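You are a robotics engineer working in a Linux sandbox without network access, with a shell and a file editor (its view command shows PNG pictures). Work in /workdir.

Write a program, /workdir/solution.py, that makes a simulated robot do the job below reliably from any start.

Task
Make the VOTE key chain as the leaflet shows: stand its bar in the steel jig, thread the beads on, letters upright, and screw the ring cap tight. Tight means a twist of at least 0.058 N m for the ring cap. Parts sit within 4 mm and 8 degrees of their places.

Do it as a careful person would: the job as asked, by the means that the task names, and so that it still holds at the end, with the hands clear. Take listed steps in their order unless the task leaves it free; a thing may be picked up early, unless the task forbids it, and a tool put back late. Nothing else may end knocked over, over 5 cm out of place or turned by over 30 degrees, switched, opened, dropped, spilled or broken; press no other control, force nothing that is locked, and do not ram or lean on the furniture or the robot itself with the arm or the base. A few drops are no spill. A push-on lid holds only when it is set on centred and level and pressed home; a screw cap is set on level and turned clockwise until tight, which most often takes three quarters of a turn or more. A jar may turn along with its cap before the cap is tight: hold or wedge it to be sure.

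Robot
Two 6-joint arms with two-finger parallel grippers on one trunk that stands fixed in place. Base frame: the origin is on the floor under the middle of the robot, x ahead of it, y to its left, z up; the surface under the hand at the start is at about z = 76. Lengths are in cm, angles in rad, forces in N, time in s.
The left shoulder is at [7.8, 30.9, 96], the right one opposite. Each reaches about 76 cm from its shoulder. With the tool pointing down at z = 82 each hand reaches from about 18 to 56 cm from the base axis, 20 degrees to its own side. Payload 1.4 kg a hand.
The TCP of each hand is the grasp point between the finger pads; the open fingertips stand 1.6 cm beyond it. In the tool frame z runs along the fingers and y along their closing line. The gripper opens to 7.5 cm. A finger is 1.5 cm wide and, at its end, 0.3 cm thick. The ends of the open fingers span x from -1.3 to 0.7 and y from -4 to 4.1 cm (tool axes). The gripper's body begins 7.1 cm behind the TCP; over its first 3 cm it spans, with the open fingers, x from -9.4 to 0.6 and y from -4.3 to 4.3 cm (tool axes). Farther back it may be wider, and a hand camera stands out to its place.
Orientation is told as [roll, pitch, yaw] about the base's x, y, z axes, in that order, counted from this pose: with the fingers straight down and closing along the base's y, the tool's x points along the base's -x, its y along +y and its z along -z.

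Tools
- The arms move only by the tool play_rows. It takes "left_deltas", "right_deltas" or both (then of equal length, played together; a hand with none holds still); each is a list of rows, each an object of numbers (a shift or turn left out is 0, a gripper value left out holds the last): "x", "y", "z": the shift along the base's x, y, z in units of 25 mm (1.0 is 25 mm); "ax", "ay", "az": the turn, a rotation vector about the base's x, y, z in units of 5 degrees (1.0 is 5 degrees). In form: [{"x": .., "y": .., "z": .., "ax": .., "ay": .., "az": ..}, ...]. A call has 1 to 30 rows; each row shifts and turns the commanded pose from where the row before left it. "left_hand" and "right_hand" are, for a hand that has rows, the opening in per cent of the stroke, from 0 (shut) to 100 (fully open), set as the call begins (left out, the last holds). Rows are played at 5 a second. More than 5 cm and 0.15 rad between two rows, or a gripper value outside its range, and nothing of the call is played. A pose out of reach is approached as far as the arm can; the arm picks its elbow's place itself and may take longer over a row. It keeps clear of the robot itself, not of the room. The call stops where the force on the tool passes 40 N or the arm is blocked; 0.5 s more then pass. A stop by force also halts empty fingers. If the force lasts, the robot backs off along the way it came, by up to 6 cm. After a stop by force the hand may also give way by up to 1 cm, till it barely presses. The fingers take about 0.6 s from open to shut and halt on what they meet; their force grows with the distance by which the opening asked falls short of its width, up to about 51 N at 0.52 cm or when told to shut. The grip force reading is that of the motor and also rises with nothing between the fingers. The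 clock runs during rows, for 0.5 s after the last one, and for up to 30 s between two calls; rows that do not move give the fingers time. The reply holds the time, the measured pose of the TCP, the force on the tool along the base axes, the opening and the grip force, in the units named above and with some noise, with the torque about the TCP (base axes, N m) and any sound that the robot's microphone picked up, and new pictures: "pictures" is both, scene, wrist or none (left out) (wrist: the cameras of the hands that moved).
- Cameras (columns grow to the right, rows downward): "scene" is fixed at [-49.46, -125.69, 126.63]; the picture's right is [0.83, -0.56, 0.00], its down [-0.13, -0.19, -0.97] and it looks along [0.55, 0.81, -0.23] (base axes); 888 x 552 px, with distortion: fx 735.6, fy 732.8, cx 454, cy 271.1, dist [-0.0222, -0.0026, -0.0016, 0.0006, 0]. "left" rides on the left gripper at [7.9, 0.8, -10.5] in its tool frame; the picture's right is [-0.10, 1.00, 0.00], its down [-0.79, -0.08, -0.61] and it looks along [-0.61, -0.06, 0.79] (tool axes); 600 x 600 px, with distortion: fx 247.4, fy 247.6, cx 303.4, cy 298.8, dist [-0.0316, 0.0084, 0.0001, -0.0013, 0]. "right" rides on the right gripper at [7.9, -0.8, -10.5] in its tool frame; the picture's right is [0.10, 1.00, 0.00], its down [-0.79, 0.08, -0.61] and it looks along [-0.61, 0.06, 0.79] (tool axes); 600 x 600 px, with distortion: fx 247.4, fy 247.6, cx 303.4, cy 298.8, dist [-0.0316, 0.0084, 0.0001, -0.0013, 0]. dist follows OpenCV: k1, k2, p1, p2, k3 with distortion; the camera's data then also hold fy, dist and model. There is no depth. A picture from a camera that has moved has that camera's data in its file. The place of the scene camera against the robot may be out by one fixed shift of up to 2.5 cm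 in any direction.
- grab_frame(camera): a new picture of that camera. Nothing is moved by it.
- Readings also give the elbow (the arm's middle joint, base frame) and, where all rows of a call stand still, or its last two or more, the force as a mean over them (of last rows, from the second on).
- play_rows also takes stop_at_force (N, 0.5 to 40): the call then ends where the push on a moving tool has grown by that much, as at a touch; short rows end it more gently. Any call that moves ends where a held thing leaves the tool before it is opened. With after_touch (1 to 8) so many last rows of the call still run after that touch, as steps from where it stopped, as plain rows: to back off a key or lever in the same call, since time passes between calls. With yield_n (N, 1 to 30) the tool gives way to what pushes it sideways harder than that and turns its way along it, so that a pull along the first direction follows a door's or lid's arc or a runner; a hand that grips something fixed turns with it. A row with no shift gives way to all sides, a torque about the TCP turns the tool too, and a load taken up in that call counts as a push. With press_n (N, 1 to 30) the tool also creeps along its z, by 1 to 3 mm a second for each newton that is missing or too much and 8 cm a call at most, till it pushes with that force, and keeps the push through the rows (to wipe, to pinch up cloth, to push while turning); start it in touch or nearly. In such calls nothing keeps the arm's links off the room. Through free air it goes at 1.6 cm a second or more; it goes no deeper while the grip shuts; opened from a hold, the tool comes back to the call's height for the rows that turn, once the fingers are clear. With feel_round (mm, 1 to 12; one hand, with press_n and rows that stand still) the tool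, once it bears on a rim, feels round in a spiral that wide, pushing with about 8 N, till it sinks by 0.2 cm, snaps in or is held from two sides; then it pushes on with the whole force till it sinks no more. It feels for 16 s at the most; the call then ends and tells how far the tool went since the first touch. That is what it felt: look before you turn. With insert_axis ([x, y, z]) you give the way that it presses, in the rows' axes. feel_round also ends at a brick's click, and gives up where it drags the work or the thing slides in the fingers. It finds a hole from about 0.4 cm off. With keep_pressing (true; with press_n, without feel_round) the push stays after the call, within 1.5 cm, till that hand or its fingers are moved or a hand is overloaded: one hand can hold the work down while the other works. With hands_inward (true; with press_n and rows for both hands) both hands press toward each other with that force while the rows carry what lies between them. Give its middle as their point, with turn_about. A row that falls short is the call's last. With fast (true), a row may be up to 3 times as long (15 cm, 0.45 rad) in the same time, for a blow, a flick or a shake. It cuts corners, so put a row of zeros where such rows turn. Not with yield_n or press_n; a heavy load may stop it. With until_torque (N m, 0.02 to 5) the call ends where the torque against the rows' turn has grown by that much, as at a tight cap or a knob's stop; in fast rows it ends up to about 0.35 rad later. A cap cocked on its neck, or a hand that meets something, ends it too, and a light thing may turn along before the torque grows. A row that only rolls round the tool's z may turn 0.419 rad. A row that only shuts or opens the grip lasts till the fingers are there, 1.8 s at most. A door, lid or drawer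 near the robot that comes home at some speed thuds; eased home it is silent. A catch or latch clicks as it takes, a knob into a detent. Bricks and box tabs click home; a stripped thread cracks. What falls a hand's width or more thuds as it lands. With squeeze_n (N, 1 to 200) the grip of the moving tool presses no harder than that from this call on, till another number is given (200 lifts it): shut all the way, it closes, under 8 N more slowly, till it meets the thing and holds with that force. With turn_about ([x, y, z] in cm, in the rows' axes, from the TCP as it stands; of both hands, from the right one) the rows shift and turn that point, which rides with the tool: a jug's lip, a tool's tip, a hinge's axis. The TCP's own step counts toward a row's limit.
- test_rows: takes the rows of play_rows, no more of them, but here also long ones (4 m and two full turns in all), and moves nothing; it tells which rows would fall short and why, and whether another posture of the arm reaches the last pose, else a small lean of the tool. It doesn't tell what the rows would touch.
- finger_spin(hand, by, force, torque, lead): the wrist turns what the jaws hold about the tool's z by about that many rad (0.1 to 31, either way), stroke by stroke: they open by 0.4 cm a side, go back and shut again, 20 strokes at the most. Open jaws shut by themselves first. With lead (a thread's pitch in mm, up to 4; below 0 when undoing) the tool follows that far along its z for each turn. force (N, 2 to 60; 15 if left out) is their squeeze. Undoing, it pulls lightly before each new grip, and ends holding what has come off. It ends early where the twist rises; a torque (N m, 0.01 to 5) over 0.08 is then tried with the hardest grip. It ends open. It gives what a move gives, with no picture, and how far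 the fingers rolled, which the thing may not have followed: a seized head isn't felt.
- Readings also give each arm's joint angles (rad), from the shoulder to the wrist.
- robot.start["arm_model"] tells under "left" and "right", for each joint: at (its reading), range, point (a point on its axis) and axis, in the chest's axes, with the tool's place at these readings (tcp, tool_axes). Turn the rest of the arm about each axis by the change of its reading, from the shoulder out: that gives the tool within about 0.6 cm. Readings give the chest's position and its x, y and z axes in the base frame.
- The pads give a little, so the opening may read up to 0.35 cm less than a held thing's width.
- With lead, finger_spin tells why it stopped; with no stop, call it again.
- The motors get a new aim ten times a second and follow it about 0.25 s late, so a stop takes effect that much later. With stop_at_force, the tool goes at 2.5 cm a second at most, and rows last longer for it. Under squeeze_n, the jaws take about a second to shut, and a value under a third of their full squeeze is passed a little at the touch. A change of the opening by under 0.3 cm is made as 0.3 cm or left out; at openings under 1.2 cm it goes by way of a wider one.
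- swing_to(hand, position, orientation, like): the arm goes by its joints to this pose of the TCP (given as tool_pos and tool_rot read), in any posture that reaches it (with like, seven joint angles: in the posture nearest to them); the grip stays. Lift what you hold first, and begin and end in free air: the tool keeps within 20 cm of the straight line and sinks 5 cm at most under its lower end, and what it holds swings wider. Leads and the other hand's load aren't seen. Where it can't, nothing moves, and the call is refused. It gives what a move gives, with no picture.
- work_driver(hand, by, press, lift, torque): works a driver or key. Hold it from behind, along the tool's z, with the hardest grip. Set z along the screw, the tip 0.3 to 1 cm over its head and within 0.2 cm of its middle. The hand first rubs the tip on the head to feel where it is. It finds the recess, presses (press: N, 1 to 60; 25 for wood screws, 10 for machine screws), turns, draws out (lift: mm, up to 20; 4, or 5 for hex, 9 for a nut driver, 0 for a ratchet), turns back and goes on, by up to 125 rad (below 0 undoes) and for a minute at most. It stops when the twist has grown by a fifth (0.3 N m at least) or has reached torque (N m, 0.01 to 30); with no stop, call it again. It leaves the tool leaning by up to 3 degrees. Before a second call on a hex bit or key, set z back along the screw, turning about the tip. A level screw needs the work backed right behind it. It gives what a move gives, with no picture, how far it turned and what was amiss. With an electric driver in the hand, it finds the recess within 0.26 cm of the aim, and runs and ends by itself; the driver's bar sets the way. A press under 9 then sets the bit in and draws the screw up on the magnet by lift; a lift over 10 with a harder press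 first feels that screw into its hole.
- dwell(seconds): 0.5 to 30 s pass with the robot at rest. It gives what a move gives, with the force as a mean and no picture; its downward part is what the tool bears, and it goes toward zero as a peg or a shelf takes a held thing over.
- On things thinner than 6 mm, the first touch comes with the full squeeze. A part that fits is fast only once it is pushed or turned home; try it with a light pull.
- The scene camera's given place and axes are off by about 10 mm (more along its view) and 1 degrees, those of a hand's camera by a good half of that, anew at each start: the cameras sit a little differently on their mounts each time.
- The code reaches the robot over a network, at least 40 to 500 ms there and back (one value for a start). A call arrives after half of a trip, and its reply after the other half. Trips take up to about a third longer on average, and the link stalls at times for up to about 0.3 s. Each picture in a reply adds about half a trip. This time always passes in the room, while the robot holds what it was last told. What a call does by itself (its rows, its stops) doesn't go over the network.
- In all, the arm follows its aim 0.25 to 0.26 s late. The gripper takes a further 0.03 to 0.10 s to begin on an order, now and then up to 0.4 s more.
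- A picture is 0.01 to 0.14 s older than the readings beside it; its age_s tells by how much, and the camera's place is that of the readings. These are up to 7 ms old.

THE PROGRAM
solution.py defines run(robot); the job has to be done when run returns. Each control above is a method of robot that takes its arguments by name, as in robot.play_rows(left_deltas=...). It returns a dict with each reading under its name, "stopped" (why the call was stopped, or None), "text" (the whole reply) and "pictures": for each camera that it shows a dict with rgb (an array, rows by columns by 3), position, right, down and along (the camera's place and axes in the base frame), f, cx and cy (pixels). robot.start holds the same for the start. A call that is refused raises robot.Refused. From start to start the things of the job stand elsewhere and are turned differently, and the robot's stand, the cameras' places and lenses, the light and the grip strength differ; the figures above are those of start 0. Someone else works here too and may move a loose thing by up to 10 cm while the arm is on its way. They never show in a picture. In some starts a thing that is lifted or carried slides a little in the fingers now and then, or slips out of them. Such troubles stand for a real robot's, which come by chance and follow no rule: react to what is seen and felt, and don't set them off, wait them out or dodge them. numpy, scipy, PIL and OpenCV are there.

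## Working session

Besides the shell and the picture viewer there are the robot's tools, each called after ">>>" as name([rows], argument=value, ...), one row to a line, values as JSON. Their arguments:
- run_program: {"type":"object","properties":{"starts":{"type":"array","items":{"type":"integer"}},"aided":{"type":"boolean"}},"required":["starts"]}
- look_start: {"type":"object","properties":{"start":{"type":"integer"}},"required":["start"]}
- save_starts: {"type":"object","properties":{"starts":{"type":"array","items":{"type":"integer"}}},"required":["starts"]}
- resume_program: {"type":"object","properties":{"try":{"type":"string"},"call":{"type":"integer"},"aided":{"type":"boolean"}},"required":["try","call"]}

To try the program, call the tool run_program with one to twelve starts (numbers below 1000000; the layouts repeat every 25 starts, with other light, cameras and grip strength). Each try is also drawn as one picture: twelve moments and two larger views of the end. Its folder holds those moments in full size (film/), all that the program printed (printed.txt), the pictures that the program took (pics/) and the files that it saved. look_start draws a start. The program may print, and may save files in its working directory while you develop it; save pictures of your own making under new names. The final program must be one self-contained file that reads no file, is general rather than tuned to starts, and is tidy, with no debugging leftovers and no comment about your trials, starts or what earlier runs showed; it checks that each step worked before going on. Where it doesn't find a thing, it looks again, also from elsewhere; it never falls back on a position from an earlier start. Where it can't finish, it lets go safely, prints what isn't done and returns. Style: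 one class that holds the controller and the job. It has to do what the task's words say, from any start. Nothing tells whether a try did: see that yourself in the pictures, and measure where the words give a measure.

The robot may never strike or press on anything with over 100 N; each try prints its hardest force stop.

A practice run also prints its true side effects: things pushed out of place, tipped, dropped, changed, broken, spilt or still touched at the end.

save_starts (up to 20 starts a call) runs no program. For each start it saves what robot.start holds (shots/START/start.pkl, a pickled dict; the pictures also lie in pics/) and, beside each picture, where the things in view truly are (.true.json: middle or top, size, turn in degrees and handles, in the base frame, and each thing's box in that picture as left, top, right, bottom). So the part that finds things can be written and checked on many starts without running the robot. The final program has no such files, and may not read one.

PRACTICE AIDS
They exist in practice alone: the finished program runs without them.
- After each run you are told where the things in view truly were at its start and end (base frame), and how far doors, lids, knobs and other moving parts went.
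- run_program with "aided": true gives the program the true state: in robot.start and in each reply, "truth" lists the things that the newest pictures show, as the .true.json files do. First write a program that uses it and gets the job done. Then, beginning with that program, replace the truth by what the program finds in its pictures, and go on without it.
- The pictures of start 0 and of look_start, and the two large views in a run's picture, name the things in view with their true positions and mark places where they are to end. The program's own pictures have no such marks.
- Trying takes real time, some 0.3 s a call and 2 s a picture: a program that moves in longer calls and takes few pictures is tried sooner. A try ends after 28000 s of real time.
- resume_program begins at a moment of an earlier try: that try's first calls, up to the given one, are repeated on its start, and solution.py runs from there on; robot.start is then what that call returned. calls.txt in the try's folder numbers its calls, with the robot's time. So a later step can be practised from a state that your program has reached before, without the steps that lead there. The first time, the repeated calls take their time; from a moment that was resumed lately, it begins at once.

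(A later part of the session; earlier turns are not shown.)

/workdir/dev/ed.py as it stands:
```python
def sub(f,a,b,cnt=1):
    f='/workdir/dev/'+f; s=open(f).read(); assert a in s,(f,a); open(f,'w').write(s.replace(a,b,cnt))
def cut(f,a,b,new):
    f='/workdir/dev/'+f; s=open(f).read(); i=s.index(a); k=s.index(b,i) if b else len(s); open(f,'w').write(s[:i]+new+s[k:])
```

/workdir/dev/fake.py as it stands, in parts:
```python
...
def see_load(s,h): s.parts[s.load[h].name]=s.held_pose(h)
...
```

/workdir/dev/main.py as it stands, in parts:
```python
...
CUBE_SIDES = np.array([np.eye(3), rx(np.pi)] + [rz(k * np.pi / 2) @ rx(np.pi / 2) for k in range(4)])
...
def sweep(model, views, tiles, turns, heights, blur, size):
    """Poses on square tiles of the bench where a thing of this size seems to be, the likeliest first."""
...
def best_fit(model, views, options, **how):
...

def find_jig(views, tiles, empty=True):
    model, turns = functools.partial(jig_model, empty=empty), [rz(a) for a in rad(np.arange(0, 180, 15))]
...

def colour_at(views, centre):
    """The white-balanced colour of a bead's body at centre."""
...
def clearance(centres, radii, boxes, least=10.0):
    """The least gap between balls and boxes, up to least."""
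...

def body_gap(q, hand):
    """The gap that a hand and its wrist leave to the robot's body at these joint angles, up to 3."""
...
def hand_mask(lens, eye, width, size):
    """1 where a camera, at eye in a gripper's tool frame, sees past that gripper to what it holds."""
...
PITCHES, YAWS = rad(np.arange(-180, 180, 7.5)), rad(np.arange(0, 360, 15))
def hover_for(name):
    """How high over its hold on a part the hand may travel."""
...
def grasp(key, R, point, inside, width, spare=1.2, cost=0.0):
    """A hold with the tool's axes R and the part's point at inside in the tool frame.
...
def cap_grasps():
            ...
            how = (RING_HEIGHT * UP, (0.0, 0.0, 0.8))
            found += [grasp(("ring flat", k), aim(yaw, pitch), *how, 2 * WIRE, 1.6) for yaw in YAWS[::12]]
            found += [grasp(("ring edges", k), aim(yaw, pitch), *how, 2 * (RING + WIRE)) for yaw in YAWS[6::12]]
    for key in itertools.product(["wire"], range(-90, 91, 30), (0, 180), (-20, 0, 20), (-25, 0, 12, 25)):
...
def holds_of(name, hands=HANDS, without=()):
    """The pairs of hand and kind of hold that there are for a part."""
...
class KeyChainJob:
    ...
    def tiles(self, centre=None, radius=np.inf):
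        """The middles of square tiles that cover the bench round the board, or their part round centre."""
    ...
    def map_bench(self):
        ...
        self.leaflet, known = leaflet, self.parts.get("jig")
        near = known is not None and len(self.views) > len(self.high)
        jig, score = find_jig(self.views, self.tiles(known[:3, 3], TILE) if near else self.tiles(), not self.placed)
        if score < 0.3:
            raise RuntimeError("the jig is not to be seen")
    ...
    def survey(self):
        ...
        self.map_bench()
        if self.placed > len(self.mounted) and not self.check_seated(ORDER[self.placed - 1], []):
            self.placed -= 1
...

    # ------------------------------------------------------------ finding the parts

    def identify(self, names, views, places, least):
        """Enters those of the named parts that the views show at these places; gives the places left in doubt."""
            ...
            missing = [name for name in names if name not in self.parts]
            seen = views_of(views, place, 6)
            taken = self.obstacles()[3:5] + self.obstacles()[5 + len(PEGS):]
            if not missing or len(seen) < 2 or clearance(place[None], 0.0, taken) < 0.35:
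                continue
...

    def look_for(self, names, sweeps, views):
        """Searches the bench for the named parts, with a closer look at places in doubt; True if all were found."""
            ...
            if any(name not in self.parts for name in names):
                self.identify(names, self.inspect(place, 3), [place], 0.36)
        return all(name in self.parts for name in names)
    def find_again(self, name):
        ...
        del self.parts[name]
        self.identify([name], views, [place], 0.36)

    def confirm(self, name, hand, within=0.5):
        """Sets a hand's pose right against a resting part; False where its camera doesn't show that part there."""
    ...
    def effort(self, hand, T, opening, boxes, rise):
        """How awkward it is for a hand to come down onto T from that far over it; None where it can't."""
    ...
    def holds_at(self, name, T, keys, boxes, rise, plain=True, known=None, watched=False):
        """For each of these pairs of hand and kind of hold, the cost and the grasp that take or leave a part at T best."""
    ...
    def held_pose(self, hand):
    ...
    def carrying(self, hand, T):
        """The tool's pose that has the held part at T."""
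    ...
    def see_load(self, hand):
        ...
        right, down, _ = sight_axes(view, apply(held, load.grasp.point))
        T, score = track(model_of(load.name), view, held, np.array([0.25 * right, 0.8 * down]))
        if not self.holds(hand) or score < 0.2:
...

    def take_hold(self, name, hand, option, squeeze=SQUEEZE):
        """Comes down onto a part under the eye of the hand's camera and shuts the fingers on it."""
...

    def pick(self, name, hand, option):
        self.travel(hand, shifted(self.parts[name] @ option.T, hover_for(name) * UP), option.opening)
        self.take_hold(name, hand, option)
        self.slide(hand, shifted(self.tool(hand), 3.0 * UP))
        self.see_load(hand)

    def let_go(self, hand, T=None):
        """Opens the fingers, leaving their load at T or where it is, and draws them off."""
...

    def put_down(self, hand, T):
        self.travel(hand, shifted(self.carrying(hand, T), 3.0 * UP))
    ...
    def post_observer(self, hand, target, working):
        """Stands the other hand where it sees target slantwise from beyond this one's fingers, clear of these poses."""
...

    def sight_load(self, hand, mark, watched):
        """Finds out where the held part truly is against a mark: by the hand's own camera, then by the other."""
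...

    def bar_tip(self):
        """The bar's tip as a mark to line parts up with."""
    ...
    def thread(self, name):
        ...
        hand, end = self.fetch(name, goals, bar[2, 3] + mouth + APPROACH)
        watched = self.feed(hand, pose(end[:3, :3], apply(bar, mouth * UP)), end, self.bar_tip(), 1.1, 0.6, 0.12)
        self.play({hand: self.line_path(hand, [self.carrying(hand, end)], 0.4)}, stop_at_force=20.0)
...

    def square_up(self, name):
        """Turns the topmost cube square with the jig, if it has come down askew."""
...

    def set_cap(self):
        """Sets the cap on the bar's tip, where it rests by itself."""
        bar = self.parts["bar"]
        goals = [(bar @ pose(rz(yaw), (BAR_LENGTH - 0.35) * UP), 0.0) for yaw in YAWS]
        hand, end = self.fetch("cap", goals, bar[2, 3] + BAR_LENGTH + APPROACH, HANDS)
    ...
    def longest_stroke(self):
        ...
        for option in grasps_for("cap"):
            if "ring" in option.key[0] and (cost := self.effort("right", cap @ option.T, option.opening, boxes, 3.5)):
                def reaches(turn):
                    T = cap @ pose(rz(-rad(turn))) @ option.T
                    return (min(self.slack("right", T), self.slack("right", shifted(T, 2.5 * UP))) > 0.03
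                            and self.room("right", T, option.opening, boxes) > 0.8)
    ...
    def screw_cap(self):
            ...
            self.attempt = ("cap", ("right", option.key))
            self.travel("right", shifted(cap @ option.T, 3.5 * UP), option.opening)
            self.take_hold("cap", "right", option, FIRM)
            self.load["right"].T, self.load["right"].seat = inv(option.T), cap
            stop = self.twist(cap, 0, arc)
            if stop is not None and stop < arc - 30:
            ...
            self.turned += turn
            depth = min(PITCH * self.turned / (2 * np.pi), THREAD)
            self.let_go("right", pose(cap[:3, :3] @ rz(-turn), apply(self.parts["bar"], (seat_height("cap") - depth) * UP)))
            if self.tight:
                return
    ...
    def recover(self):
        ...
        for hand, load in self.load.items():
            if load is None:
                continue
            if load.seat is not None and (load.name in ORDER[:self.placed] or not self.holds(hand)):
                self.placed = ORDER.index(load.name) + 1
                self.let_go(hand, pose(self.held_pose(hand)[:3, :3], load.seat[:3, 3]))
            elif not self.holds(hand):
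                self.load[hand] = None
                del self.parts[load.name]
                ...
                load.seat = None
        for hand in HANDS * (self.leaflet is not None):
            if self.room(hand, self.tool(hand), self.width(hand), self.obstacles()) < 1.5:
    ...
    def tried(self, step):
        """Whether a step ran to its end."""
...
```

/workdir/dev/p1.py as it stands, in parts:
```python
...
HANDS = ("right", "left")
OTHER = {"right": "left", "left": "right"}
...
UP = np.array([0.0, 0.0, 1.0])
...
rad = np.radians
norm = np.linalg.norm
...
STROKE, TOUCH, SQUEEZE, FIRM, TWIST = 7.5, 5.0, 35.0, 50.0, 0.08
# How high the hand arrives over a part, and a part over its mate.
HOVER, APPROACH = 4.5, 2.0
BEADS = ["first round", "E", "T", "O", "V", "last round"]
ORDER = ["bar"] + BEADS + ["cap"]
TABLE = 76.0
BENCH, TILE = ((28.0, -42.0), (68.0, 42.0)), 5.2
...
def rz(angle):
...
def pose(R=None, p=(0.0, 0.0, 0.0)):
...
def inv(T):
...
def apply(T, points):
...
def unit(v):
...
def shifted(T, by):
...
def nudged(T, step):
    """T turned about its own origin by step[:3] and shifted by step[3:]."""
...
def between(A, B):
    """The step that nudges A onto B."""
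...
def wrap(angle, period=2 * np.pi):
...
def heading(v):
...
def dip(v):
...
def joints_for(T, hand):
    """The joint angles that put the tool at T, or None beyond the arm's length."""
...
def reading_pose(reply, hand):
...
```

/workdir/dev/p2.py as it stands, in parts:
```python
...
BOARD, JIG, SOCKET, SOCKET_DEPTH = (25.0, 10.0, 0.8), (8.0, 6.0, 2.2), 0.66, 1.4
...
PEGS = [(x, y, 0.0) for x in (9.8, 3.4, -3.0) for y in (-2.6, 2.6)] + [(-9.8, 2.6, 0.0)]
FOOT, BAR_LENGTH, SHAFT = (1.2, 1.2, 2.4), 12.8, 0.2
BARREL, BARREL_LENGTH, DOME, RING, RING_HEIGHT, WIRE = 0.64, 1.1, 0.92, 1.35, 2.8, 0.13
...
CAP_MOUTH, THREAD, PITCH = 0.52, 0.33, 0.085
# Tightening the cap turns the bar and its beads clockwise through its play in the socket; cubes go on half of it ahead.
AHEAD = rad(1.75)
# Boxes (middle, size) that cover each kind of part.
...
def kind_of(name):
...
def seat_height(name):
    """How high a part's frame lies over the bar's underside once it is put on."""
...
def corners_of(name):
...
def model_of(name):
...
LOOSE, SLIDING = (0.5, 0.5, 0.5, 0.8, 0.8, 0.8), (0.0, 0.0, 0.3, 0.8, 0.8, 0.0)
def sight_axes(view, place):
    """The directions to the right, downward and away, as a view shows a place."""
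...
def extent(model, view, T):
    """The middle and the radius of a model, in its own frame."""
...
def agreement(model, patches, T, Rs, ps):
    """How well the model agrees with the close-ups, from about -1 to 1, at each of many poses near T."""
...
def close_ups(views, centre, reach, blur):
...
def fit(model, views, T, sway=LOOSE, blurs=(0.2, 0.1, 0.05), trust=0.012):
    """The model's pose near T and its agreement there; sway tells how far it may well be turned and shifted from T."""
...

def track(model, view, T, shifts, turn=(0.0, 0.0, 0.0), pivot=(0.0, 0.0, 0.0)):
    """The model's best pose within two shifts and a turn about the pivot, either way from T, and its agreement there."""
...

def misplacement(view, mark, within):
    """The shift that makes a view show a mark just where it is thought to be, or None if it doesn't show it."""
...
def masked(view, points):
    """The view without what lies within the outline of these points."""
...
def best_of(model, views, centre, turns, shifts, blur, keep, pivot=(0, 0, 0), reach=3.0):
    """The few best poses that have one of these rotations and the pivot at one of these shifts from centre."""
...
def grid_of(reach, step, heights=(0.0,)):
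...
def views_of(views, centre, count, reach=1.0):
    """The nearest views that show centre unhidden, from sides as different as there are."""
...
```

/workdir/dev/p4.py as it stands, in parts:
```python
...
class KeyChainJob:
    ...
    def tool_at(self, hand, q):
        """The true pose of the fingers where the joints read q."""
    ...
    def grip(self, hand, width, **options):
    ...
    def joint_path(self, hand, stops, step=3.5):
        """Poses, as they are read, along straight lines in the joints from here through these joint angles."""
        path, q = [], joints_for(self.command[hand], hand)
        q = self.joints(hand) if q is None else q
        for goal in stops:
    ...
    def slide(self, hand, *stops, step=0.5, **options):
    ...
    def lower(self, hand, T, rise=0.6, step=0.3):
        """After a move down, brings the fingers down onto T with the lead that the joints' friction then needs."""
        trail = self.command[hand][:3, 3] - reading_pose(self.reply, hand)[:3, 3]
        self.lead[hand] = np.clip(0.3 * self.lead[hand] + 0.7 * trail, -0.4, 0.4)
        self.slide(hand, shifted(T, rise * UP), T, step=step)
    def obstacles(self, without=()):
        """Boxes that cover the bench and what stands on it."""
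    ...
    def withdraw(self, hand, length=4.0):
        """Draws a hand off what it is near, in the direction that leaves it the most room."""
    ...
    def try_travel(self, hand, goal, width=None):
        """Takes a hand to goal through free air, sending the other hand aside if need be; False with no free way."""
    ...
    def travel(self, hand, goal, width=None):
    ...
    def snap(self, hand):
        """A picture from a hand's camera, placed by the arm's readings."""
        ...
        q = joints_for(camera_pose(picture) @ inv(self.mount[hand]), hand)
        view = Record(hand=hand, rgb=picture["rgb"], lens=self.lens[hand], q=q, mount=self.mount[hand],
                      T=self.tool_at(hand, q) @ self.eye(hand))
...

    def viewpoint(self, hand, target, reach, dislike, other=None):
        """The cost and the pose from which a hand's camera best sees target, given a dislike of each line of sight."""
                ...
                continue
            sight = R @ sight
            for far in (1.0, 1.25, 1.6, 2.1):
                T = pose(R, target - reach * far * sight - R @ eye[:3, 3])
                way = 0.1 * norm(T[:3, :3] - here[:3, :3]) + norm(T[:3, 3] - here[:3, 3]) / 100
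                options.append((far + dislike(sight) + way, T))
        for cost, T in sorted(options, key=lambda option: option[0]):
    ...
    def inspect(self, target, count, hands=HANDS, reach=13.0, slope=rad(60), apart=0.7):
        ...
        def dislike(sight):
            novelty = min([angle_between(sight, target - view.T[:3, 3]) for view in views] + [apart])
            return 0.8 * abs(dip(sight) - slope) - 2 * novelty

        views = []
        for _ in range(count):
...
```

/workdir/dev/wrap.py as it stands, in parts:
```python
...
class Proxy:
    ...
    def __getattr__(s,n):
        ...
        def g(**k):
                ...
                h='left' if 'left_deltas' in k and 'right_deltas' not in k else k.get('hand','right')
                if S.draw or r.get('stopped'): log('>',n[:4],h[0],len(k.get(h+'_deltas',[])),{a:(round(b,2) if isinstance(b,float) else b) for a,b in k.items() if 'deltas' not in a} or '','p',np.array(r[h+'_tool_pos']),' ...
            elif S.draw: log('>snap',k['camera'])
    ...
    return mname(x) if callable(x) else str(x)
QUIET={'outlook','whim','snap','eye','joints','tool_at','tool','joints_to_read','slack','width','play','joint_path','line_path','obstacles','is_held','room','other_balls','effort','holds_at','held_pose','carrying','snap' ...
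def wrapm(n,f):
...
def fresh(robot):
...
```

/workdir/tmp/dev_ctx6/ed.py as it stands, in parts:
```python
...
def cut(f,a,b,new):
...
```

View /workdir/tmp/a.jpg

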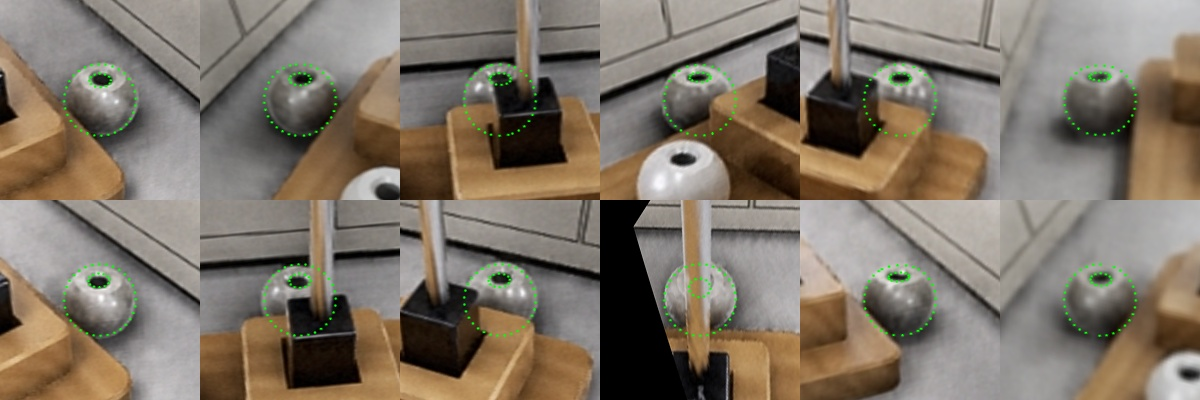

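```bash
cd /workdir; cat > tmp/e10.py <<'E'
from ed import *
sub('p2.py',"AHEAD = rad(1.75)","AHEAD = rad(3.0)")
sub('p2.py',"# Tightening the cap turns the bar and its beads clockwise through its play in the socket; cubes go on half of it ahead.","# Tightening the cap turns the beads a little clockwise with it, so the cubes go on this far ahead of square.")
cut('p2.py',"def track(","def misplacement(",'''def track(model, view, T, shifts, turn=(0.0, 0.0, 0.0), pivot=(0.0, 0.0, 0.0), trust=0.0):
    """The model's best pose within two shifts and a turn about the pivot, either way from T, and its agreement there."""
    middle, size = extent(model, view, T)
    coarse, fine = (close_ups([view], apply(T, middle), 1.15 * size + 1.4, blur) for blur in (0.1, 0.05))
    best = np.zeros(3)
    for patches, line, weight in ((coarse + fine, np.linspace(-1, 1, 25), trust), (fine, np.linspace(-0.12, 0.12, 13), 0.0)):
        tries = best + np.array(list(itertools.product(line, line, line[::3] if any(turn) else [0.0])))
        Rs = Rotation.from_rotvec(np.outer(tries[:, 2], turn)).as_matrix() @ T[:3, :3]
        ps = apply(T, pivot) + tries[:, :2] @ shifts - Rs @ pivot
        scores = agreement(model, patches, T, Rs, ps)
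        doubt = weight * np.log1p((norm(tries[:, :2] @ shifts, axis=1) / 0.15) ** 2) + 0.03 * (np.abs(tries[:, 2]) > 1e-6)
        k = np.argmax(scores - 0.1 * (tries ** 2).sum(1) - doubt)
        best = tries[k]
    return pose(Rs[k], ps[k]), scores[k]


''')
cut('p2b.py',"def find_jig(","def colour_at(",'''def find_jig(views, tiles, empty, guesses):
    """The jig's pose, at one of the guesses or on the tiles, and how well it fits."""
    model, turns = functools.partial(jig_model, empty=empty), [rz(a) for a in rad(np.arange(0, 180, 15))]

    def options():
        yield from guesses
        yield from sweep(model, views, tiles, turns, (TABLE + JIG[2] - tiles[0][2],), 0.5, 5.0)[:12]

    best = (None, -1.0)
    for T in options():
        if len(seen := views_of(views, T[:3, 3], 7, 2.0)) > 1:
            best = max(best, fit(model, seen, T, SLIDING, blurs=(0.4, 0.2, 0.1, 0.06)), key=lambda found: found[1])
        if best[1] > 0.42:
            break
    return best


''')
sub('p3.py','2 * WIRE, 1.6) for yaw in YAWS[::12]]','2 * WIRE, 2.6) for yaw in YAWS[::12]]')
sub('p3.py','2 * (RING + WIRE)) for yaw in YAWS[6::12]]','2 * (RING + WIRE), 1.6) for yaw in YAWS[6::12]]')
sub('p1.py','''# How high the hand arrives over a part, and a part over its mate.
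HOVER, APPROACH = 4.5, 2.0''','''# How high the hand arrives over a part and over the cap's ring, and a part over its mate.
HOVER, RING_HOVER, APPROACH = 4.5, 3.5, 2.0''')
# drift
sub('p4.py','''        path, q = [], joints_for(self.command[hand], hand)
''','''        # The arm's own command drifts from the sum of the rows, so it is reckoned anew from the reading.
        self.command[hand] = nudged(self.command[hand], 0.7 * between(self.command[hand], reading_pose(self.reply, hand)))
        path, q = [], joints_for(self.command[hand], hand)
''')
sub('p4.py',"0.7 * trail, -0.4, 0.4)","0.7 * trail, -0.6, 0.6)")
cut('p4.py',"        view = Record(hand=hand, rgb=picture","    def viewpoint(",'''        return self.located(Record(hand=hand, rgb=picture["rgb"], lens=self.lens[hand], q=q, mount=self.mount[hand]))

    def located(self, view):
        """The view with its pose and the mask of what both hands leave clear, as their poses are now known."""
        hand, other = view.hand, OTHER[view.hand]
        view.T = self.tool_at(hand, view.q) @ self.eye(hand)
        past_other = hand_mask(view.lens, inv(self.tool(other)) @ view.T, self.width(other), self.size)
        view.clear = hand_mask(view.lens, self.eye(hand), self.width(hand), self.size) & cv2.erode(past_other, None)
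        return view

''')
sub('p4.py','''            sight = R @ sight
            for far in''','''            sight = R @ sight
            cost = dislike(sight)
            for far in''')
sub('p4.py',"options.append((far + dislike(sight) + way, T))","options.append((far + cost + way, T))")
sub('p4.py','''            return 0.8 * abs(dip(sight) - slope) - 2 * novelty

        views = []''','''            return 0.8 * abs(dip(sight) - slope) - 2 * novelty + is_hidden(target, sight, boxes)

        views, boxes = [], self.obstacles()''')
sub('p3.py','''def body_gap(''','''def is_hidden(place, sight, boxes):
    """Whether one of the boxes stands in front of a place that is seen along this line."""
    return clearance(place - np.outer(np.arange(1.7, 10.0, 0.4), unit(sight)), 0.3, boxes, 0.0) < 0


def body_gap(''')
# survey
sub('p5.py','''        near = known is not None and len(self.views) > len(self.high)
        jig, score = find_jig(self.views, self.tiles(known[:3, 3], TILE) if near else self.tiles(), not self.placed)
''','''        jig, score = find_jig(self.views, self.tiles(), not self.placed, [] if known is None else [known])
''')
cut('p5.py',"        if self.placed > len(self.mounted) and not","    # ------------------------------------------------------------ finding the parts",'''        name = ORDER[len(self.mounted)]
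        if self.placed > len(self.mounted) and not self.check_seated(name, []):
            self.placed -= 1
            del self.parts[name]
        if not self.look_for(ORDER, [self.high, self.views], self.views, 0.35):
            board, views = apply(inv(self.edge), self.board[:3, 3]), []
            for side in (22, 14, 6, -2, -10, -20, -30):
                views += self.inspect(apply(self.edge, board + (0.0, side, 0.0)), 3, reach=19.0)
            self.look_for(ORDER, [views], views, 0.31)
        if name not in self.parts:
            self.check_seated(name, [], 0.33)

''')
sub('p5.py','''            seen = views_of(views, place, 6)
            taken = self.obstacles()[3:5] + self.obstacles()[5 + len(PEGS):]
''','''            boxes = self.obstacles()
            open_views = [view for view in views if not is_hidden(place, place - view.T[:3, 3], boxes)]
            seen = max(views_of(open_views, place, 6), views_of(views, place, 3), key=len)
            taken = boxes[3:5] + boxes[5 + len(PEGS):]
''')
sub('p5.py',"def look_for(self, names, sweeps, views):","def look_for(self, names, sweeps, views, least):")
sub('p5.py',"self.identify(names, self.inspect(place, 3), [place], 0.36)","self.identify(names, self.inspect(place, 3), [place], least)")
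sub('p5.py',"self.identify([name], views, [place], 0.36)","self.identify([name], views, [place], 0.33)")
# taking hold
sub('p6.py',"np.array([0.25 * right, 0.8 * down]))","np.array([0.25 * right, 0.8 * down]), trust=0.05)")
cut('p6.py',"    def take_hold(","    def pick(",'''    def close_in(self, name, hand, goal):
        """Comes down round a part under the eye of the hand's camera; False where it is gone or something is in the way."""
        if not self.confirm(name, hand, 0.7):
            return False
        self.slide(hand, shifted(goal, 2.0 * UP), step=0.7)
        if not self.confirm(name, hand):
            return False
        for rise in (1.6, 0.6, 0.6):
            self.lower(hand, goal, rise, 0.4)
            self.confirm(name, hand, 0.25)
            off = between(self.tool(hand), goal)[3:]
            if norm(off) > 0.6 or (norm(off) < 0.17 and abs(off @ goal[:3, 1]) < 0.09):
                break
        return norm(off) < 0.4

    def take_hold(self, name, hand, option, hover, squeeze=SQUEEZE):
        """Goes to that height over a part, comes down and shuts the fingers on it."""
        goal = self.parts[name] @ option.T
        self.travel(hand, shifted(goal, hover * UP), option.opening)
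        if self.close_in(name, hand, goal):
            self.grip(hand, 0.0, squeeze_n=TOUCH)
            self.grip(hand, 0.0, squeeze_n=squeeze)
            T = pose(option.T[:3, :3].T, (inv(self.tool(hand)) @ self.parts[name])[:3, 3])
            self.load[hand] = Record(name=name, grasp=option, seated=False, T=shifted(T, [0.0, -apply(T, option.point)[1], 0.0]))
            if self.holds(hand):
                return
            self.load[hand] = None
            self.grip(hand, max(option.opening, self.width(hand) + 0.6))
        self.slide(hand, shifted(goal, hover * UP))
        raise RuntimeError("the %s could not be taken where it was" % name)

''')
sub('p6.py','''        self.travel(hand, shifted(self.parts[name] @ option.T, hover_for(name) * UP), option.opening)
        self.take_hold(name, hand, option)
''','''        self.take_hold(name, hand, option, hover_for(name))
''')
cut('p6.py',"    def let_go(","    def put_down(",'''    def let_go(self, hand, T):
        """Opens the fingers, leaving their load at T, and draws them off."""
        load, width = self.load[hand], max(self.load[hand].grasp.width, self.width(hand))
        self.parts[load.name], self.load[hand] = T, None
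        if "ring" in load.grasp.key[0]:
            self.grip(hand, load.grasp.opening)
            self.slide(hand, shifted(self.tool(hand), RING_HOVER * UP))
        else:
            self.grip(hand, width + min(load.grasp.opening - load.grasp.width, 0.9))
            self.withdraw(hand)

''')
cut('p7.py',"    def sight_load(","    def bar_tip(",'''    def mark_shift(self, view, hand, mark, within):
        """The shift that makes a view show a mark in its place, past the load of this hand, or None."""
        return misplacement(masked(view, apply(self.held_pose(hand), corners_of(self.load[hand].name))), mark, within)

    def sight_load(self, hand, mark, watched):
        """Finds out where the held part truly is against a mark: by the hand's own camera, then by the other."""
        own, load = self.see_load(hand), self.load[hand]
        if (shift := self.mark_shift(own, hand, mark, 0.6)) is None:
            raise RuntimeError("the jig is no longer where it was")
        self.bias[hand] = self.bias[hand] + shift
        if watched and (shift := self.mark_shift(side := self.snap(OTHER[hand]), hand, mark, 0.9)) is not None:
            self.bias[OTHER[hand]] = self.bias[OTHER[hand]] + shift
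            tool, held = self.tool(hand), self.held_pose(hand)
            _, down, away = sight_axes(own, apply(held, load.grasp.point))
            swing = {"bar": 0.15, "round": 0.0}.get(kind_of(load.name), 0.35) * tool[:3, 1]
            shifts = np.array([0.7 * away, 0.15 * down])
            T, score = track(model_of(load.name), self.located(side), held, shifts, swing, load.grasp.point, 0.04)
            if score > 0.31:
                load.T = inv(tool) @ T

    def pushes_aside(self, hand, mark, watched):
        """Whether the held bead has pushed the bar aside, as a round one does that misses it."""
        for eye in [hand] + [OTHER[hand]] * watched:
            shift = self.mark_shift(view := self.snap(eye), hand, mark, 1.2)
            if shift is not None and abs(shift @ sight_axes(view, apply(mark.T, mark.point))[0]) > 0.32:
                return True
        return False

    def feed(self, hand, mouth, end, mark, push, least, within):
        """Lines the held part up over mouth, its pose where it meets its mate, and gets it in by least or more."""
        name, over = self.load[hand].name, shifted(mouth, APPROACH * UP)
        self.travel(hand, self.carrying(hand, over))
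        sight = apply(mark.T, mark.point) - (self.carrying(hand, mouth) @ self.eye(hand))[:3, 3]
        gap = np.clip(0.45 + 0.9 * np.tan(dip(sight)), 0.7, 0.7 if name == "bar" else 1.3)
        working = [self.carrying(hand, T) for T in (mouth, over, end)]
        watched = self.post_observer(hand, apply(mark.T, mark.point) + UP, working)
        # The hand's own camera can't tell near from far, so later tries aim a little short and a little beyond.
        for beyond in (0.0, 0.0, -2.2, 2.2):
            aside = beyond * within * unit(sight * [1, 1, 0])
            standing = shifted(mouth, aside + gap * UP)
            self.slide(hand, self.carrying(hand, over), self.carrying(hand, standing), step=0.4)
            for _ in range(4):
                self.sight_load(hand, mark, watched)
                off = between(self.held_pose(hand), standing)
                if norm(off[3:5]) < within and abs(off[5]) < 0.35 and norm(off[:3]) < rad(2):
                    break
                self.lower(hand, self.carrying(hand, standing))
            self.lower(hand, self.carrying(hand, shifted(mouth, aside - push * UP)), push + gap - 0.1, 0.2)
            sunk = self.held_pose(hand)[2, 3] < mouth[2, 3] - least
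            if sunk and not (kind_of(name) == "round" and self.pushes_aside(hand, mark, watched)):
                self.placed, self.load[hand].seated = len(self.mounted) + 1, True
                return watched
        self.slide(hand, self.carrying(hand, over))
        raise RuntimeError("the %s won't go into place" % name)

    def seat(self, name, T):
        """The pose of a part in its place on the jig, turned about the bar as it is at T."""
        R = rz(heading(T[:3, 0])) @ CUBE_SIDES[int(T[2, 2] < 0)]
        if name == "bar":
            jig = self.parts["jig"]
            R = rz(-wrap(heading(T[:3, 0]) - heading(jig[:3, 0]), np.pi / 2)) @ R
            return pose(R, apply(jig, -SOCKET_DEPTH * UP))
        depth = min(PITCH * self.turned / (2 * np.pi), THREAD) * (name == "cap")
        return pose(R, apply(self.parts["bar"], (seat_height(name) - depth) * UP))

    def leave(self, hand, watched):
        """Lets the held part go into its seat and checks that it is there."""
        name = self.load[hand].name
        self.let_go(hand, self.seat(name, self.held_pose(hand)))
        if not self.check_seated(name, [self.snap(eye) for eye in [hand] + [OTHER[hand]] * watched]):
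            raise RuntimeError("the %s is not to be seen in its place" % name)

    def check_seated(self, name, views, least=0.25):
        """Counts a part as mounted if these views, or else new ones, show it in its seat, and notes its turn there."""
        seat = self.seat(name, self.parts.get(name, self.parts["jig"]))
        model = functools.partial(bar_model, SOCKET_DEPTH) if name == "bar" else model_of(name)
        turns = {"cube": np.arange(-30, 46, 15), "cap": np.arange(-75, 91, 15)}.get(kind_of(name), [0])
        for look in range(2):
            if look or len(views) < 2:
                views = self.inspect(seat[:3, 3] + 2.0 * UP * (name == "bar"), 3, reach=14.0, slope=rad(30), apart=1.0)
            if len(views) > 1:
                options = best_of(model, views, seat[:3, 3], [seat[:3, :3] @ rz(rad(turn)) for turn in turns],
                                  grid_of(0.15, 0.15), 0.12, 2, reach=14.0 if name == "bar" else 5.0)
                T, score = best_fit(model, views, options, sway=(0.01, 0.01, 0.12, 0.12, 0.12, 0.15), trust=0.03)
                if score > least and norm(T[:3, 3] - seat[:3, 3]) < 0.5:
                    self.parts[name] = self.seat(name, T)
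                    self.placed = ORDER.index(name) + 1
                    self.mounted = ORDER[:self.placed]
                    return True
        return False

''')
sub('p7.py',"self.bar_tip(), 1.1, 0.6, 0.12)","self.bar_tip(), 1.1, 0.6, 0.14)")
cut('p7.py',"    def square_up(","    def set_cap(",'''    def skew(self, name):
        return wrap(heading(self.parts[name][:3, 0]) - heading(self.parts["bar"][:3, 0]) - AHEAD, np.pi / 2)

    def square_up(self, name):
        """Turns the topmost cube square with the jig, if a second look too shows that it has come down askew."""
        if abs(self.skew(name)) < rad(5) or not self.check_seated(name, []) or abs(self.skew(name)) < rad(5):
            return
        T, boxes = self.parts[name], self.obstacles([name])
        square = pose(rz(-self.skew(name)) @ T[:3, :3], T[:3, 3])
        holds = self.holds_at(name, T, holds_of(name, ["right"]), boxes, HOVER)
        for _, option in sorted(holds.values(), key=lambda hold: hold[0])[:4]:
            if (self.effort("right", square @ option.T, option.opening, boxes, HOVER) is not None
                    and self.try_travel("right", shifted(T @ option.T, HOVER * UP), option.opening)):
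                self.take_hold(name, "right", option, HOVER)
                self.mounted, self.load["right"].seated = self.mounted[:-1], True
                self.slide("right", self.carrying("right", shifted(square, 0.1 * UP)))
                return self.leave("right", False)

''')
sub('p7.py','''        bar = self.parts["bar"]
        goals = [(bar @ pose(rz(yaw), (BAR_LENGTH - 0.35)''','''        bar, self.turned = self.parts["bar"], 0.0
        goals = [(bar @ pose(rz(yaw), (BAR_LENGTH - 0.35)''')
sub('p7.py',"option.opening, boxes, 3.5)):","option.opening, boxes, RING_HOVER)):")
sub('p7.py',"shifted(T, 2.5 * UP))) > 0.03","shifted(T, RING_HOVER * UP))) > 0.03")
sub('p7.py','''            self.travel("right", shifted(cap @ option.T, 3.5 * UP), option.opening)
            self.take_hold("cap", "right", option, FIRM)
            self.load["right"].T, self.load["right"].seat = inv(option.T), cap
''','''            self.take_hold("cap", "right", option, RING_HOVER, FIRM)
            self.load["right"].T, self.load["right"].seated = inv(option.T), True
''')
cut('p7.py',"            depth = min(PITCH * self.turned / (2 * np.pi), THREAD)\n            self.let_go","            if self.tight:",'''            self.let_go("right", self.seat("cap", cap @ pose(rz(-turn))))
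''')
cut('p7.py',"            if load.seat is not None and","        for hand in HANDS * (self.leaflet",'''            if load.seated:
                self.let_go(hand, self.seat(load.name, self.held_pose(hand)))
            elif not self.holds(hand):
                self.load[hand] = None
                del self.parts[load.name]
''')
sub('p7.py','''            if load is None:
                continue
            if load.seated:''','''            if load is not None and load.seated:''')
sub('p7.py',"            elif not self.holds(hand):\n                self.load[hand] = None","            elif load is not None and not self.holds(hand):\n                self.load[hand] = None")
sub('wrap.py',"QUIET={'outlook',","QUIET={'located','seat','skew','mark_shift','outlook',")
sub('wrap.py',"'p',np.array(r[h+'_tool_pos']),","'p',np.array(r[h+'_tool_pos']),'tr',np.round((S.job.command[h][:3,3]-r[h+'_tool_pos'])*10).astype(int) if S.job else '',")
E
./py tmp/e10.py && bash dev/build.sh; cat dev/fake.py; grep -n "\.seat\b" dev/main.py | head -20
```

```text
# kinematic dry run of the whole job (no pictures): fake.py LAYOUT.. [-v] [-m SEED moves the jig]
from offplan import *
import wrap as W, copy
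V='-v' in sys.argv
class Fake:
    class Refused(Exception): pass
    def __init__(s,j): s.j=j; s.T={h:reading_pose(j.reply,h) for h in HANDS}; s.w={h:j.width(h) for h in HANDS}; s.calls=s.rows=0; s.minslack=9; s.turn=0; s.gap=9
    def play_rows(s,**k):
        s.calls+=1; stopped=None; j=s.j
        n=max(len(k.get(h+'_deltas',[])) for h in HANDS); s.rows+=n
        for h in HANDS:
            for r in k.get(h+'_deltas',[]):
                st=np.array([r[a] for a in('ax','ay','az','x','y','z')])*np.repeat([rad(5),2.5],3)
                assert norm(st[:3])<=0.15 and norm(st[3:])<=5,('row',st)
                if 'until_torque' in k:
                    if s.turn>=rad(1400): stopped='torque'; break
                    s.turn-=st[2]
                s.T[h]=nudged(s.T[h],st); q=joints_for(s.T[h],h)
                sl=-1 if q is None else min((q-JOINT_LOW).min(),(JOINT_HIGH-q).min()); s.minslack=min(s.minslack,sl); s.gap=min(s.gap,body_gap(q,h) if q is not None else 9)
            if h+'_hand' in k:
                s.w[h]=k[h+'_hand']*STROKE/100
                if s.w[h]==0: s.w[h]=s.next_width-0.05
        r={'stopped':stopped,'text':''}
        for h in HANDS:
            r[h+'_tool_pos']=s.T[h][:3,3]; r[h+'_tool_rot']=Rotation.from_matrix(s.T[h][:3,:3]@DOWN).as_euler('xyz'); r[h+'_width']=s.w[h]
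        return r
J=KeyChainJob; OUT=[]
J.snap=lambda s,h:Record(T=s.tool(h)@s.eye(h),hand=h)
J.confirm=lambda s,n,h,w=0:True
J.sight_load=lambda s,h,m,w:None
def see_load(s,h): s.parts[s.load[h].name]=s.held_pose(h)
J.see_load=see_load
def find_again(s,n):
    if len(s.inspect(s.parts[n][:3,3],3))<3: OUT.append('fewviews')
J.find_again=find_again
def check_seated(s,n,v): s.mounted.append(n); return True
J.check_seated=check_seated
_th=J.take_hold
def th(s,n,h,o,*a):
    s.robot.next_width=o.width
    if o.key[0][:4]!='ring' or n not in s.mounted: OUT.append('%s:%s%s%s'%(n.replace(' round','R'),h[0],'' if not V else ' %s %s'%(o.key[0],pit(s.parts[n]@o.T)),'' if not o.cost else '(c%.1f)'%o.cost))
    else: OUT.append('|' if o.key[0]=='ring flat' else '/')
    return _th(s,n,h,o,*a)
J.take_hold=th
_po=J.post_observer
def po(s,h,t,w):
    r=_po(s,h,t,w); l=s.load[h]
    d=(w[2]@l.T)[2,3]-l.seat[2,3]
    OUT.append('[p%.0f%s%s%s]'%(np.degrees(np.arctan2(-w[2][2,0],-w[2][2,2])),' drop%.1f'%d if d>0.3 else '','' if r else ' NOOBS',' '+pit(w[2]) if V else '')); return r
J.post_observer=po
_wd=J.withdraw
def wd(s,h,length=4.0):
    a=s.tool(h); _wd(s,h,length); b=s.tool(h)
    g=min(s.room(h,shifted(a,(b-a)[:3,3]*f),s.width(h),s.obstacles()) for f in np.linspace(0,1,17))
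    if g<-0.02: OUT.append('WD%.2f'%g)
J.withdraw=wd
def dry(j):
    del OUT[:]; j.robot=f=Fake(j); j.command=dict(f.T); j.survey=lambda:None; t=time.time()
    try: j.work(); j.stand_clear(); res='ok'
    except RuntimeError as e:
        res='FAIL %s'%e
        if V: res+=" @"+">".join(f.name for f in traceback.extract_tb(e.__traceback__) if f.name not in("g","dry"))
    return '%s %s calls%d rows%d slack%.2f body%.1f %.0fs'%(res,' '.join(OUT).replace('| ','|').replace('/ ','/'),f.calls,f.rows,f.minslack,f.gap,time.time()-t)
if __name__=='__main__':
    for a in sys.argv[1:]:
        if a[0]=='-': continue
        j=load(int(a))
        if a=='21': j.parts['O']=pose(p=[55.7,3.0,77.65])
        print(a,dry(j),flush=True)
1780:        self.let_go(hand, self.seat(name, self.held_pose(hand)))
1786:        seat = self.seat(name, self.parts.get(name, self.parts["jig"]))
1797:                    self.parts[name] = self.seat(name, T)
1900:            self.let_go("right", self.seat("cap", cap @ pose(rz(-turn))))
1930:                self.let_go(hand, self.seat(load.name, self.held_pose(hand)))
```

```bash
cd /workdir; cat > tmp/e11.py <<'E'
from ed import *
sub('fake.py',"def check_seated(s,n,v): s.mounted.append(n); return True","J.pushes_aside=lambda *a:False\ndef check_seated(s,n,v): s.mounted=ORDER[:ORDER.index(n)+1]; return True")
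sub('fake.py',"d=(w[2]@l.T)[2,3]-l.seat[2,3]","d=(w[2]@l.T)[2,3]-s.seat(l.name,w[2]@l.T)[2,3]")
E
./py tmp/e11.py; cd dev; (../py fake.py 1 6 > ../tmp/f0.txt 2>&1 & ../py fake.py 2 21 > ../tmp/f1.txt 2>&1; wait); cat ../tmp/f0.txt ../tmp/f1.txt; cd ..; cat > solution.py <<'E'
import sys; sys.path.insert(0,'/workdir/dev')
from wrap import *
@guarded
def run(robot):
    j=fresh(robot)
    for _ in range(4):
        if j.tried(j.work): break
        j.tried(j.recover)
    j.tried(j.stand_clear); print('mounted',len(j.mounted),'tight',j.tight)
E
```

```text
1 ok bar:r [p30] firstR:r [p53] E:l E:r [p38] T:r [p60] O:r [p52] V:r [p38] lastR:r [p38] cap:l [p90] /|/|/|/|/|/|/|/| calls258 rows2019 slack0.06 body3.0 85s
6 ok bar:r [p23] firstR:r [p45] E:r E:r [p53] T:r [p22] O:r(c0.8) [p22] V:r [p53] lastR:r [p15] cap:l cap:l [p82] ||||||||| calls216 rows2070 slack0.05 body1.0 88s
2 ok bar:r [p30] firstR:r [p45] E:r [p38] T:r T:r [p23] O:r [p45] V:r [p30] lastR:r(c0.5) [p30] cap:l(c0.5) [p98] WD-0.10 /|/|/|/|/|/|/|/| calls256 rows1983 slack0.13 body1.7 90s
21 ok bar:r [p30] firstR:r [p53] E:r [p38] T:r [p53] O:r [p38] V:l V:r [p38] lastR:r [p30] cap:r WD-0.11 cap:r [p90] WD-0.02 |/|/|/|/|/|/|/|/| calls277 rows2286 slack0.03 body3.0 96s
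```

>>> run_program(starts=[3,6,8,21], aided=true)

```text
start 3: the program ran to its end; ended at 1926 s after 925 calls; force stops 0; side effects: none; picture: runs/029_start3/film.png
truly, at the start (base frame, cm): beading jig middle [45.4, -5.5, 77.1], turned 37.0 degrees; key chain bar middle [48.6, 6.2, 83.2], turned -90.0 degrees; round bead middle [53.4, 21.2, 76.8], turned -164.0 degrees; gold e bead middle [39.6, 25.3, 76.8], turned -43.0 degrees; red t bead middle [43.4, 25.8, 77.6], turned -85.0 degrees; silver o bead middle [48.6, 25.8, 77.6], turned -76.0 degrees; blue v bead middle [43.5, 8.8, 77.6], turned 104.0 degrees; round bead middle [45.0, 20.1, 77.5], turned -60.0 degrees; ring cap middle [39.6, 15.5, 76.5], turned -173.0 degrees; bead board middle [46.0, 16.0, 77.0], turned -90.0 degrees; key chain leaflet middle [61.0, 5.0, 90.5], turned -90.0 degrees
truly, at the end (base frame, cm): beading jig middle [45.4, -5.5, 77.1], turned 37.0 degrees; key chain bar middle [45.4, -5.5, 83.2], turned -145.0 degrees; round bead middle [45.4, -5.5, 88.1], turned -124.0 degrees; gold e bead middle [45.4, -5.6, 81.4], turned -52.0 degrees; red t bead middle [45.4, -5.5, 83.1], turned -48.0 degrees; silver o bead middle [45.4, -5.5, 84.8], turned -142.0 degrees; blue v bead middle [45.4, -5.5, 86.5], turned 128.0 degrees; round bead middle [45.4, -5.6, 79.9], turned -48.0 degrees; ring cap middle [45.4, -5.5, 90.9], turned 2.0 degrees; silver key clip middle [45.5, -66.1, 76.2], turned -90.0 degrees; bead board middle [46.0, 16.1, 77.0], turned -90.0 degrees; brass key clip middle [44.5, -70.6, 76.2], turned -90.0 degrees; stir stick middle [48.4, 68.2, 76.1], turned -94.0 degrees; stir stick middle [51.6, 69.0, 76.1], turned -89.0 degrees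; stir stick middle [54.8, 68.2, 76.1], turned -92.0 degrees; art brush middle [64.5, -54.0, 76.5], turned -88.0 degrees
truly, parts that move: kitchen scale tare button slides from 0 (shut) to 2 (open) mm: -0 at the start, -0 to -0 on the way, -0 at the end; letter mould left edge turns from 0 (shut) to 80 (open) degrees: 0 at the start, 0 to 0 on the way, 0 at the end; charm mould right edge turns from 0 (shut) to 80 (open) degrees: -0 at the start, -0 to -0 on the way, -0 at the end; charm mould left edge turns from 0 (shut) to 80 (open) degrees: 0 at the start, 0 to 0 on the way, 0 at the end; letter mould right edge turns from 0 (shut) to 80 (open) degrees: 0 at the start, 0 to 0 on the way, 0 at the end
Trouble: the last round is not to be found.
Trouble: the last round is not to be found.
/workdir/dev/wrap.py:107: RuntimeWarning: invalid value encountered in arccos
  return '%s%s y%s t%s err%s dyaw%.0f tilt%.0f'%(n,np.array(t['centre']),t.get('yaw'),t.get('tilt'),np.round((mid(n,T)-apply(j.G,t['centre']))*10,1),np.degrees(wrap(heading(T[:3,0])-heading(j.G[:3,0])-rad(t.get('yaw') or 0),np.pi/2)),np.degrees(np.arccos(min(1,T[2,2]))))
Trouble: the cap could not be taken where it was.
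mounted 8 tight True
calls 925 t 1926 cpu 584

start 6: the program ran to its end; ended at 1144 s after 554 calls; force stops 0; side effects: none; picture: runs/029_start6/film.png
truly, at the start (base frame, cm): beading jig middle [38.9, -29.1, 77.1], turned -101.0 degrees; key chain bar middle [43.6, -13.8, 83.2], turned -90.0 degrees; round bead middle [43.4, -4.7, 77.5], turned -79.0 degrees; gold e bead middle [48.0, -7.9, 76.8], turned 0.0 degrees; red t bead middle [38.4, 5.8, 77.6], turned -85.0 degrees; silver o bead middle [34.6, -6.3, 76.8], turned -128.0 degrees; blue v bead middle [34.2, -1.1, 76.8], turned -110.0 degrees; round bead middle [46.0, -18.0, 76.7], turned -47.0 degrees; ring cap middle [45.4, 0.3, 77.2], turned 54.0 degrees; key chain leaflet middle [56.0, -15.0, 90.5], turned -90.0 degrees; bead board middle [41.0, -4.0, 77.0], turned -90.0 degrees; kitchen scale tare button middle [60.9, 16.5, 77.9], slid to -0.0 (shut 0.0, open 0.2); charm mould middle [69.5, -28.0, 76.4], turned -90.0 degrees
truly, at the end (base frame, cm): beading jig middle [38.9, -29.1, 77.1], turned -101.0 degrees; key chain bar middle [38.9, -29.1, 83.2], turned -102.0 degrees; round bead middle [38.9, -29.1, 79.9], turned 41.0 degrees; gold e bead middle [38.9, -29.2, 81.4], turned -99.0 degrees; red t bead middle [38.9, -29.1, 83.1], turned -10.0 degrees; silver o bead middle [38.9, -29.1, 84.8], turned -99.0 degrees; blue v bead middle [38.9, -29.1, 86.5], turned 170.0 degrees; round bead middle [38.9, -29.1, 88.1], turned 116.0 degrees; ring cap middle [38.9, -29.1, 90.9], turned 14.0 degrees; stir stick middle [43.4, 48.2, 76.1], turned -94.0 degrees; stir stick middle [46.6, 49.0, 76.1], turned -89.0 degrees; stir stick middle [49.8, 48.2, 76.1], turned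 -92.0 degrees; stir stick middle [53.0, 49.0, 76.1], turned -87.0 degrees; mixing cup middle [65.0, 40.0, 80.3], turned -90.0 degrees; key chain leaflet middle [56.7, -15.0, 90.5], turned -90.0 degrees; green silicone cup middle [64.0, 55.0, 78.8], turned -90.0 degrees
truly, parts that move: kitchen scale tare button slides from 0 (shut) to 2 (open) mm: -0 at the start, -0 to -0 on the way, -0 at the end; charm mould left edge turns from 0 (shut) to 80 (open) degrees: 0 at the start, 0 to 0 on the way, 0 at the end; charm mould right edge turns from 0 (shut) to 80 (open) degrees: -0 at the start, -0 to -0 on the way, -0 at the end; letter mould left edge turns from 0 (shut) to 80 (open) degrees: 0 at the start, 0 to 0 on the way, 0 at the end
Trouble: the cap could not be taken where it was.
mounted 8 tight True
calls 554 t 1144 cpu 354

start 8: the program ran to its end; ended at 1602 s after 726 calls; force stops 0; side effects: kc ring is still touched; picture: runs/029_start8/film.png
truly, at the start (base frame, cm): beading jig middle [45.4, -7.4, 77.1], turned 2.0 degrees; key chain bar middle [48.6, 1.2, 83.2], turned -90.0 degrees; round bead middle [37.4, 18.2, 76.8], turned 131.0 degrees; gold e bead middle [46.1, 6.0, 77.6], turned 170.0 degrees; red t bead middle [49.8, 24.8, 76.8], turned 66.0 degrees; silver o bead middle [53.7, 19.4, 76.8], turned -92.0 degrees; blue v bead middle [40.1, 14.7, 77.3], turned 144.0 degrees; round bead middle [37.0, 8.0, 76.7], turned -140.0 degrees; ring cap middle [47.9, 16.0, 77.3], turned -59.0 degrees; bead board middle [46.0, 11.0, 77.0], turned -90.0 degrees; key chain leaflet middle [60.1, -7.0, 90.5], turned -91.0 degrees; kitchen scale tare button middle [65.9, 31.5, 77.9], slid to -0.0 (shut 0.0, open 0.2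)
truly, at the end (base frame, cm): beading jig middle [45.4, -7.4, 77.1], turned 2.0 degrees; key chain bar middle [45.4, -7.4, 83.2], turned -88.0 degrees; round bead middle [45.4, -7.4, 88.1], turned 14.0 degrees; gold e bead middle [45.4, -7.4, 81.4], turned -83.0 degrees; red t bead middle [45.4, -7.4, 83.1], turned 94.0 degrees; silver o bead middle [45.4, -7.5, 84.8], turned 179.0 degrees; blue v bead middle [45.3, -7.4, 86.5], turned 94.0 degrees; round bead middle [45.4, -7.5, 79.9], turned -66.0 degrees; ring cap middle [41.8, 32.4, 78.0], turned -86.0 degrees; bead board middle [46.0, 11.1, 77.0], turned -90.0 degrees; kitchen scale tare button middle [65.9, 31.5, 77.9], slid to -0.0 (shut 0.0, open 0.2); stir stick middle [48.4, 63.2, 76.1], turned -94.0 degrees; stir stick middle [51.6, 64.0, 76.1], turned -89.0 degrees; stir stick middle [54.8, 63.2, 76.1], turned -92.0 degrees; kitchen scale middle [74.5, 37.0, 76.9], turned -90.0 degrees; stir stick middle [58.0, 64.0, 76.1], turned -87.0 degrees
truly, parts that move: kitchen scale tare button slides from 0 (shut) to 2 (open) mm: -0 at the start, -0 to -0 on the way, -0 at the end; letter mould left edge turns from 0 (shut) to 80 (open) degrees: 0 at the start, 0 to 0 on the way, 0 at the end; letter mould right edge turns from 0 (shut) to 80 (open) degrees: 0 at the start, 0 to 0 on the way, 0 at the end; charm mould left edge turns from 0 (shut) to 80 (open) degrees: 0 at the start, 0 to 0 on the way, 0 at the end; charm mould right edge turns from 0 (shut) to 80 (open) degrees: -0 at the start, -0 to -0 on the way, -0 at the end
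Trouble: the first round could not be taken where it was.
Trouble: the V could not be taken where it was.
Trouble: the cap could not be taken where it was.
Trouble: the cap isn't in the fingers as it should be.
Trouble: the cap isn't in the fingers as it should be.
mounted 7 tight False
calls 726 t 1602 cpu 646

start 21: the program ran to its end; ended at 1335 s after 618 calls; force stops 0; side effects: none; picture: runs/029_start21/film.png
truly, at the start (base frame, cm): beading jig middle [52.5, -25.0, 77.1], turned -90.0 degrees; key chain bar middle [53.6, -13.8, 83.2], turned -90.0 degrees; round bead middle [54.5, -8.9, 77.5], turned 150.0 degrees; gold e bead middle [44.6, -5.2, 76.8], turned -69.0 degrees; red t bead middle [49.0, 9.2, 77.3], turned 128.0 degrees; silver o bead middle [55.7, 3.0, 77.6], turned -30.0 degrees; blue v bead middle [55.3, 10.8, 76.8], turned -108.0 degrees; round bead middle [50.4, -6.5, 77.5], turned 95.0 degrees; ring cap middle [51.5, 4.5, 77.3], turned -94.0 degrees; stir stick middle [53.4, 48.2, 76.1], turned -94.0 degrees; bead board middle [51.0, -4.0, 77.0], turned -90.0 degrees; stir stick middle [56.6, 49.0, 76.1], turned -89.0 degrees; key chain leaflet middle [65.3, -12.8, 90.5], turned -90.0 degrees; stir stick middle [59.8, 48.2, 76.1], turned -92.0 degrees; stir stick middle [63.0, 49.0, 76.1], turned -87.0 degrees
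truly, at the end (base frame, cm): beading jig middle [52.5, -25.0, 77.1], turned -90.0 degrees; key chain bar middle [52.5, -25.0, 83.2], turned -90.0 degrees; round bead middle [52.5, -25.0, 88.1], turned -122.0 degrees; gold e bead middle [52.5, -25.1, 81.4], turned 5.0 degrees; red t bead middle [52.5, -25.1, 83.1], turned 95.0 degrees; silver o bead middle [52.4, -25.0, 84.8], turned 9.0 degrees; blue v bead middle [52.4, -25.1, 86.5], turned -176.0 degrees; round bead middle [52.5, -25.0, 79.9], turned 160.0 degrees; ring cap middle [45.9, 14.5, 76.5], turned 123.0 degrees; stir stick middle [53.4, 48.2, 76.1], turned -94.0 degrees; stir stick middle [56.6, 49.0, 76.1], turned -89.0 degrees; stir stick middle [59.8, 48.2, 76.1], turned -92.0 degrees; stir stick middle [63.0, 49.0, 76.1], turned -87.0 degrees; key chain leaflet middle [65.3, -12.8, 90.5], turned -90.0 degrees
truly, parts that move: kitchen scale tare button slides from 0 (shut) to 2 (open) mm: -0 at the start, -0 to -0 on the way, -0 at the end; charm mould right edge turns from 0 (shut) to 80 (open) degrees: -0 at the start, -0 to -0 on the way, -0 at the end; letter mould left edge turns from 0 (shut) to 80 (open) degrees: 0 at the start, 0 to 0 on the way, 0 at the end; charm mould left edge turns from 0 (shut) to 80 (open) degrees: 0 at the start, 0 to 0 on the way, 0 at the end; letter mould right edge turns from 0 (shut) to 80 (open) degrees: 0 at the start, 0 to 0 on the way, 0 at the end
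Trouble: the cap could not be taken where it was.
Trouble: the jig is no longer where it was.
Trouble: the cap could not be taken where it was.
Trouble: the cap could not be taken where it was.
mounted 7 tight False
calls 618 t 1335 cpu 519
```

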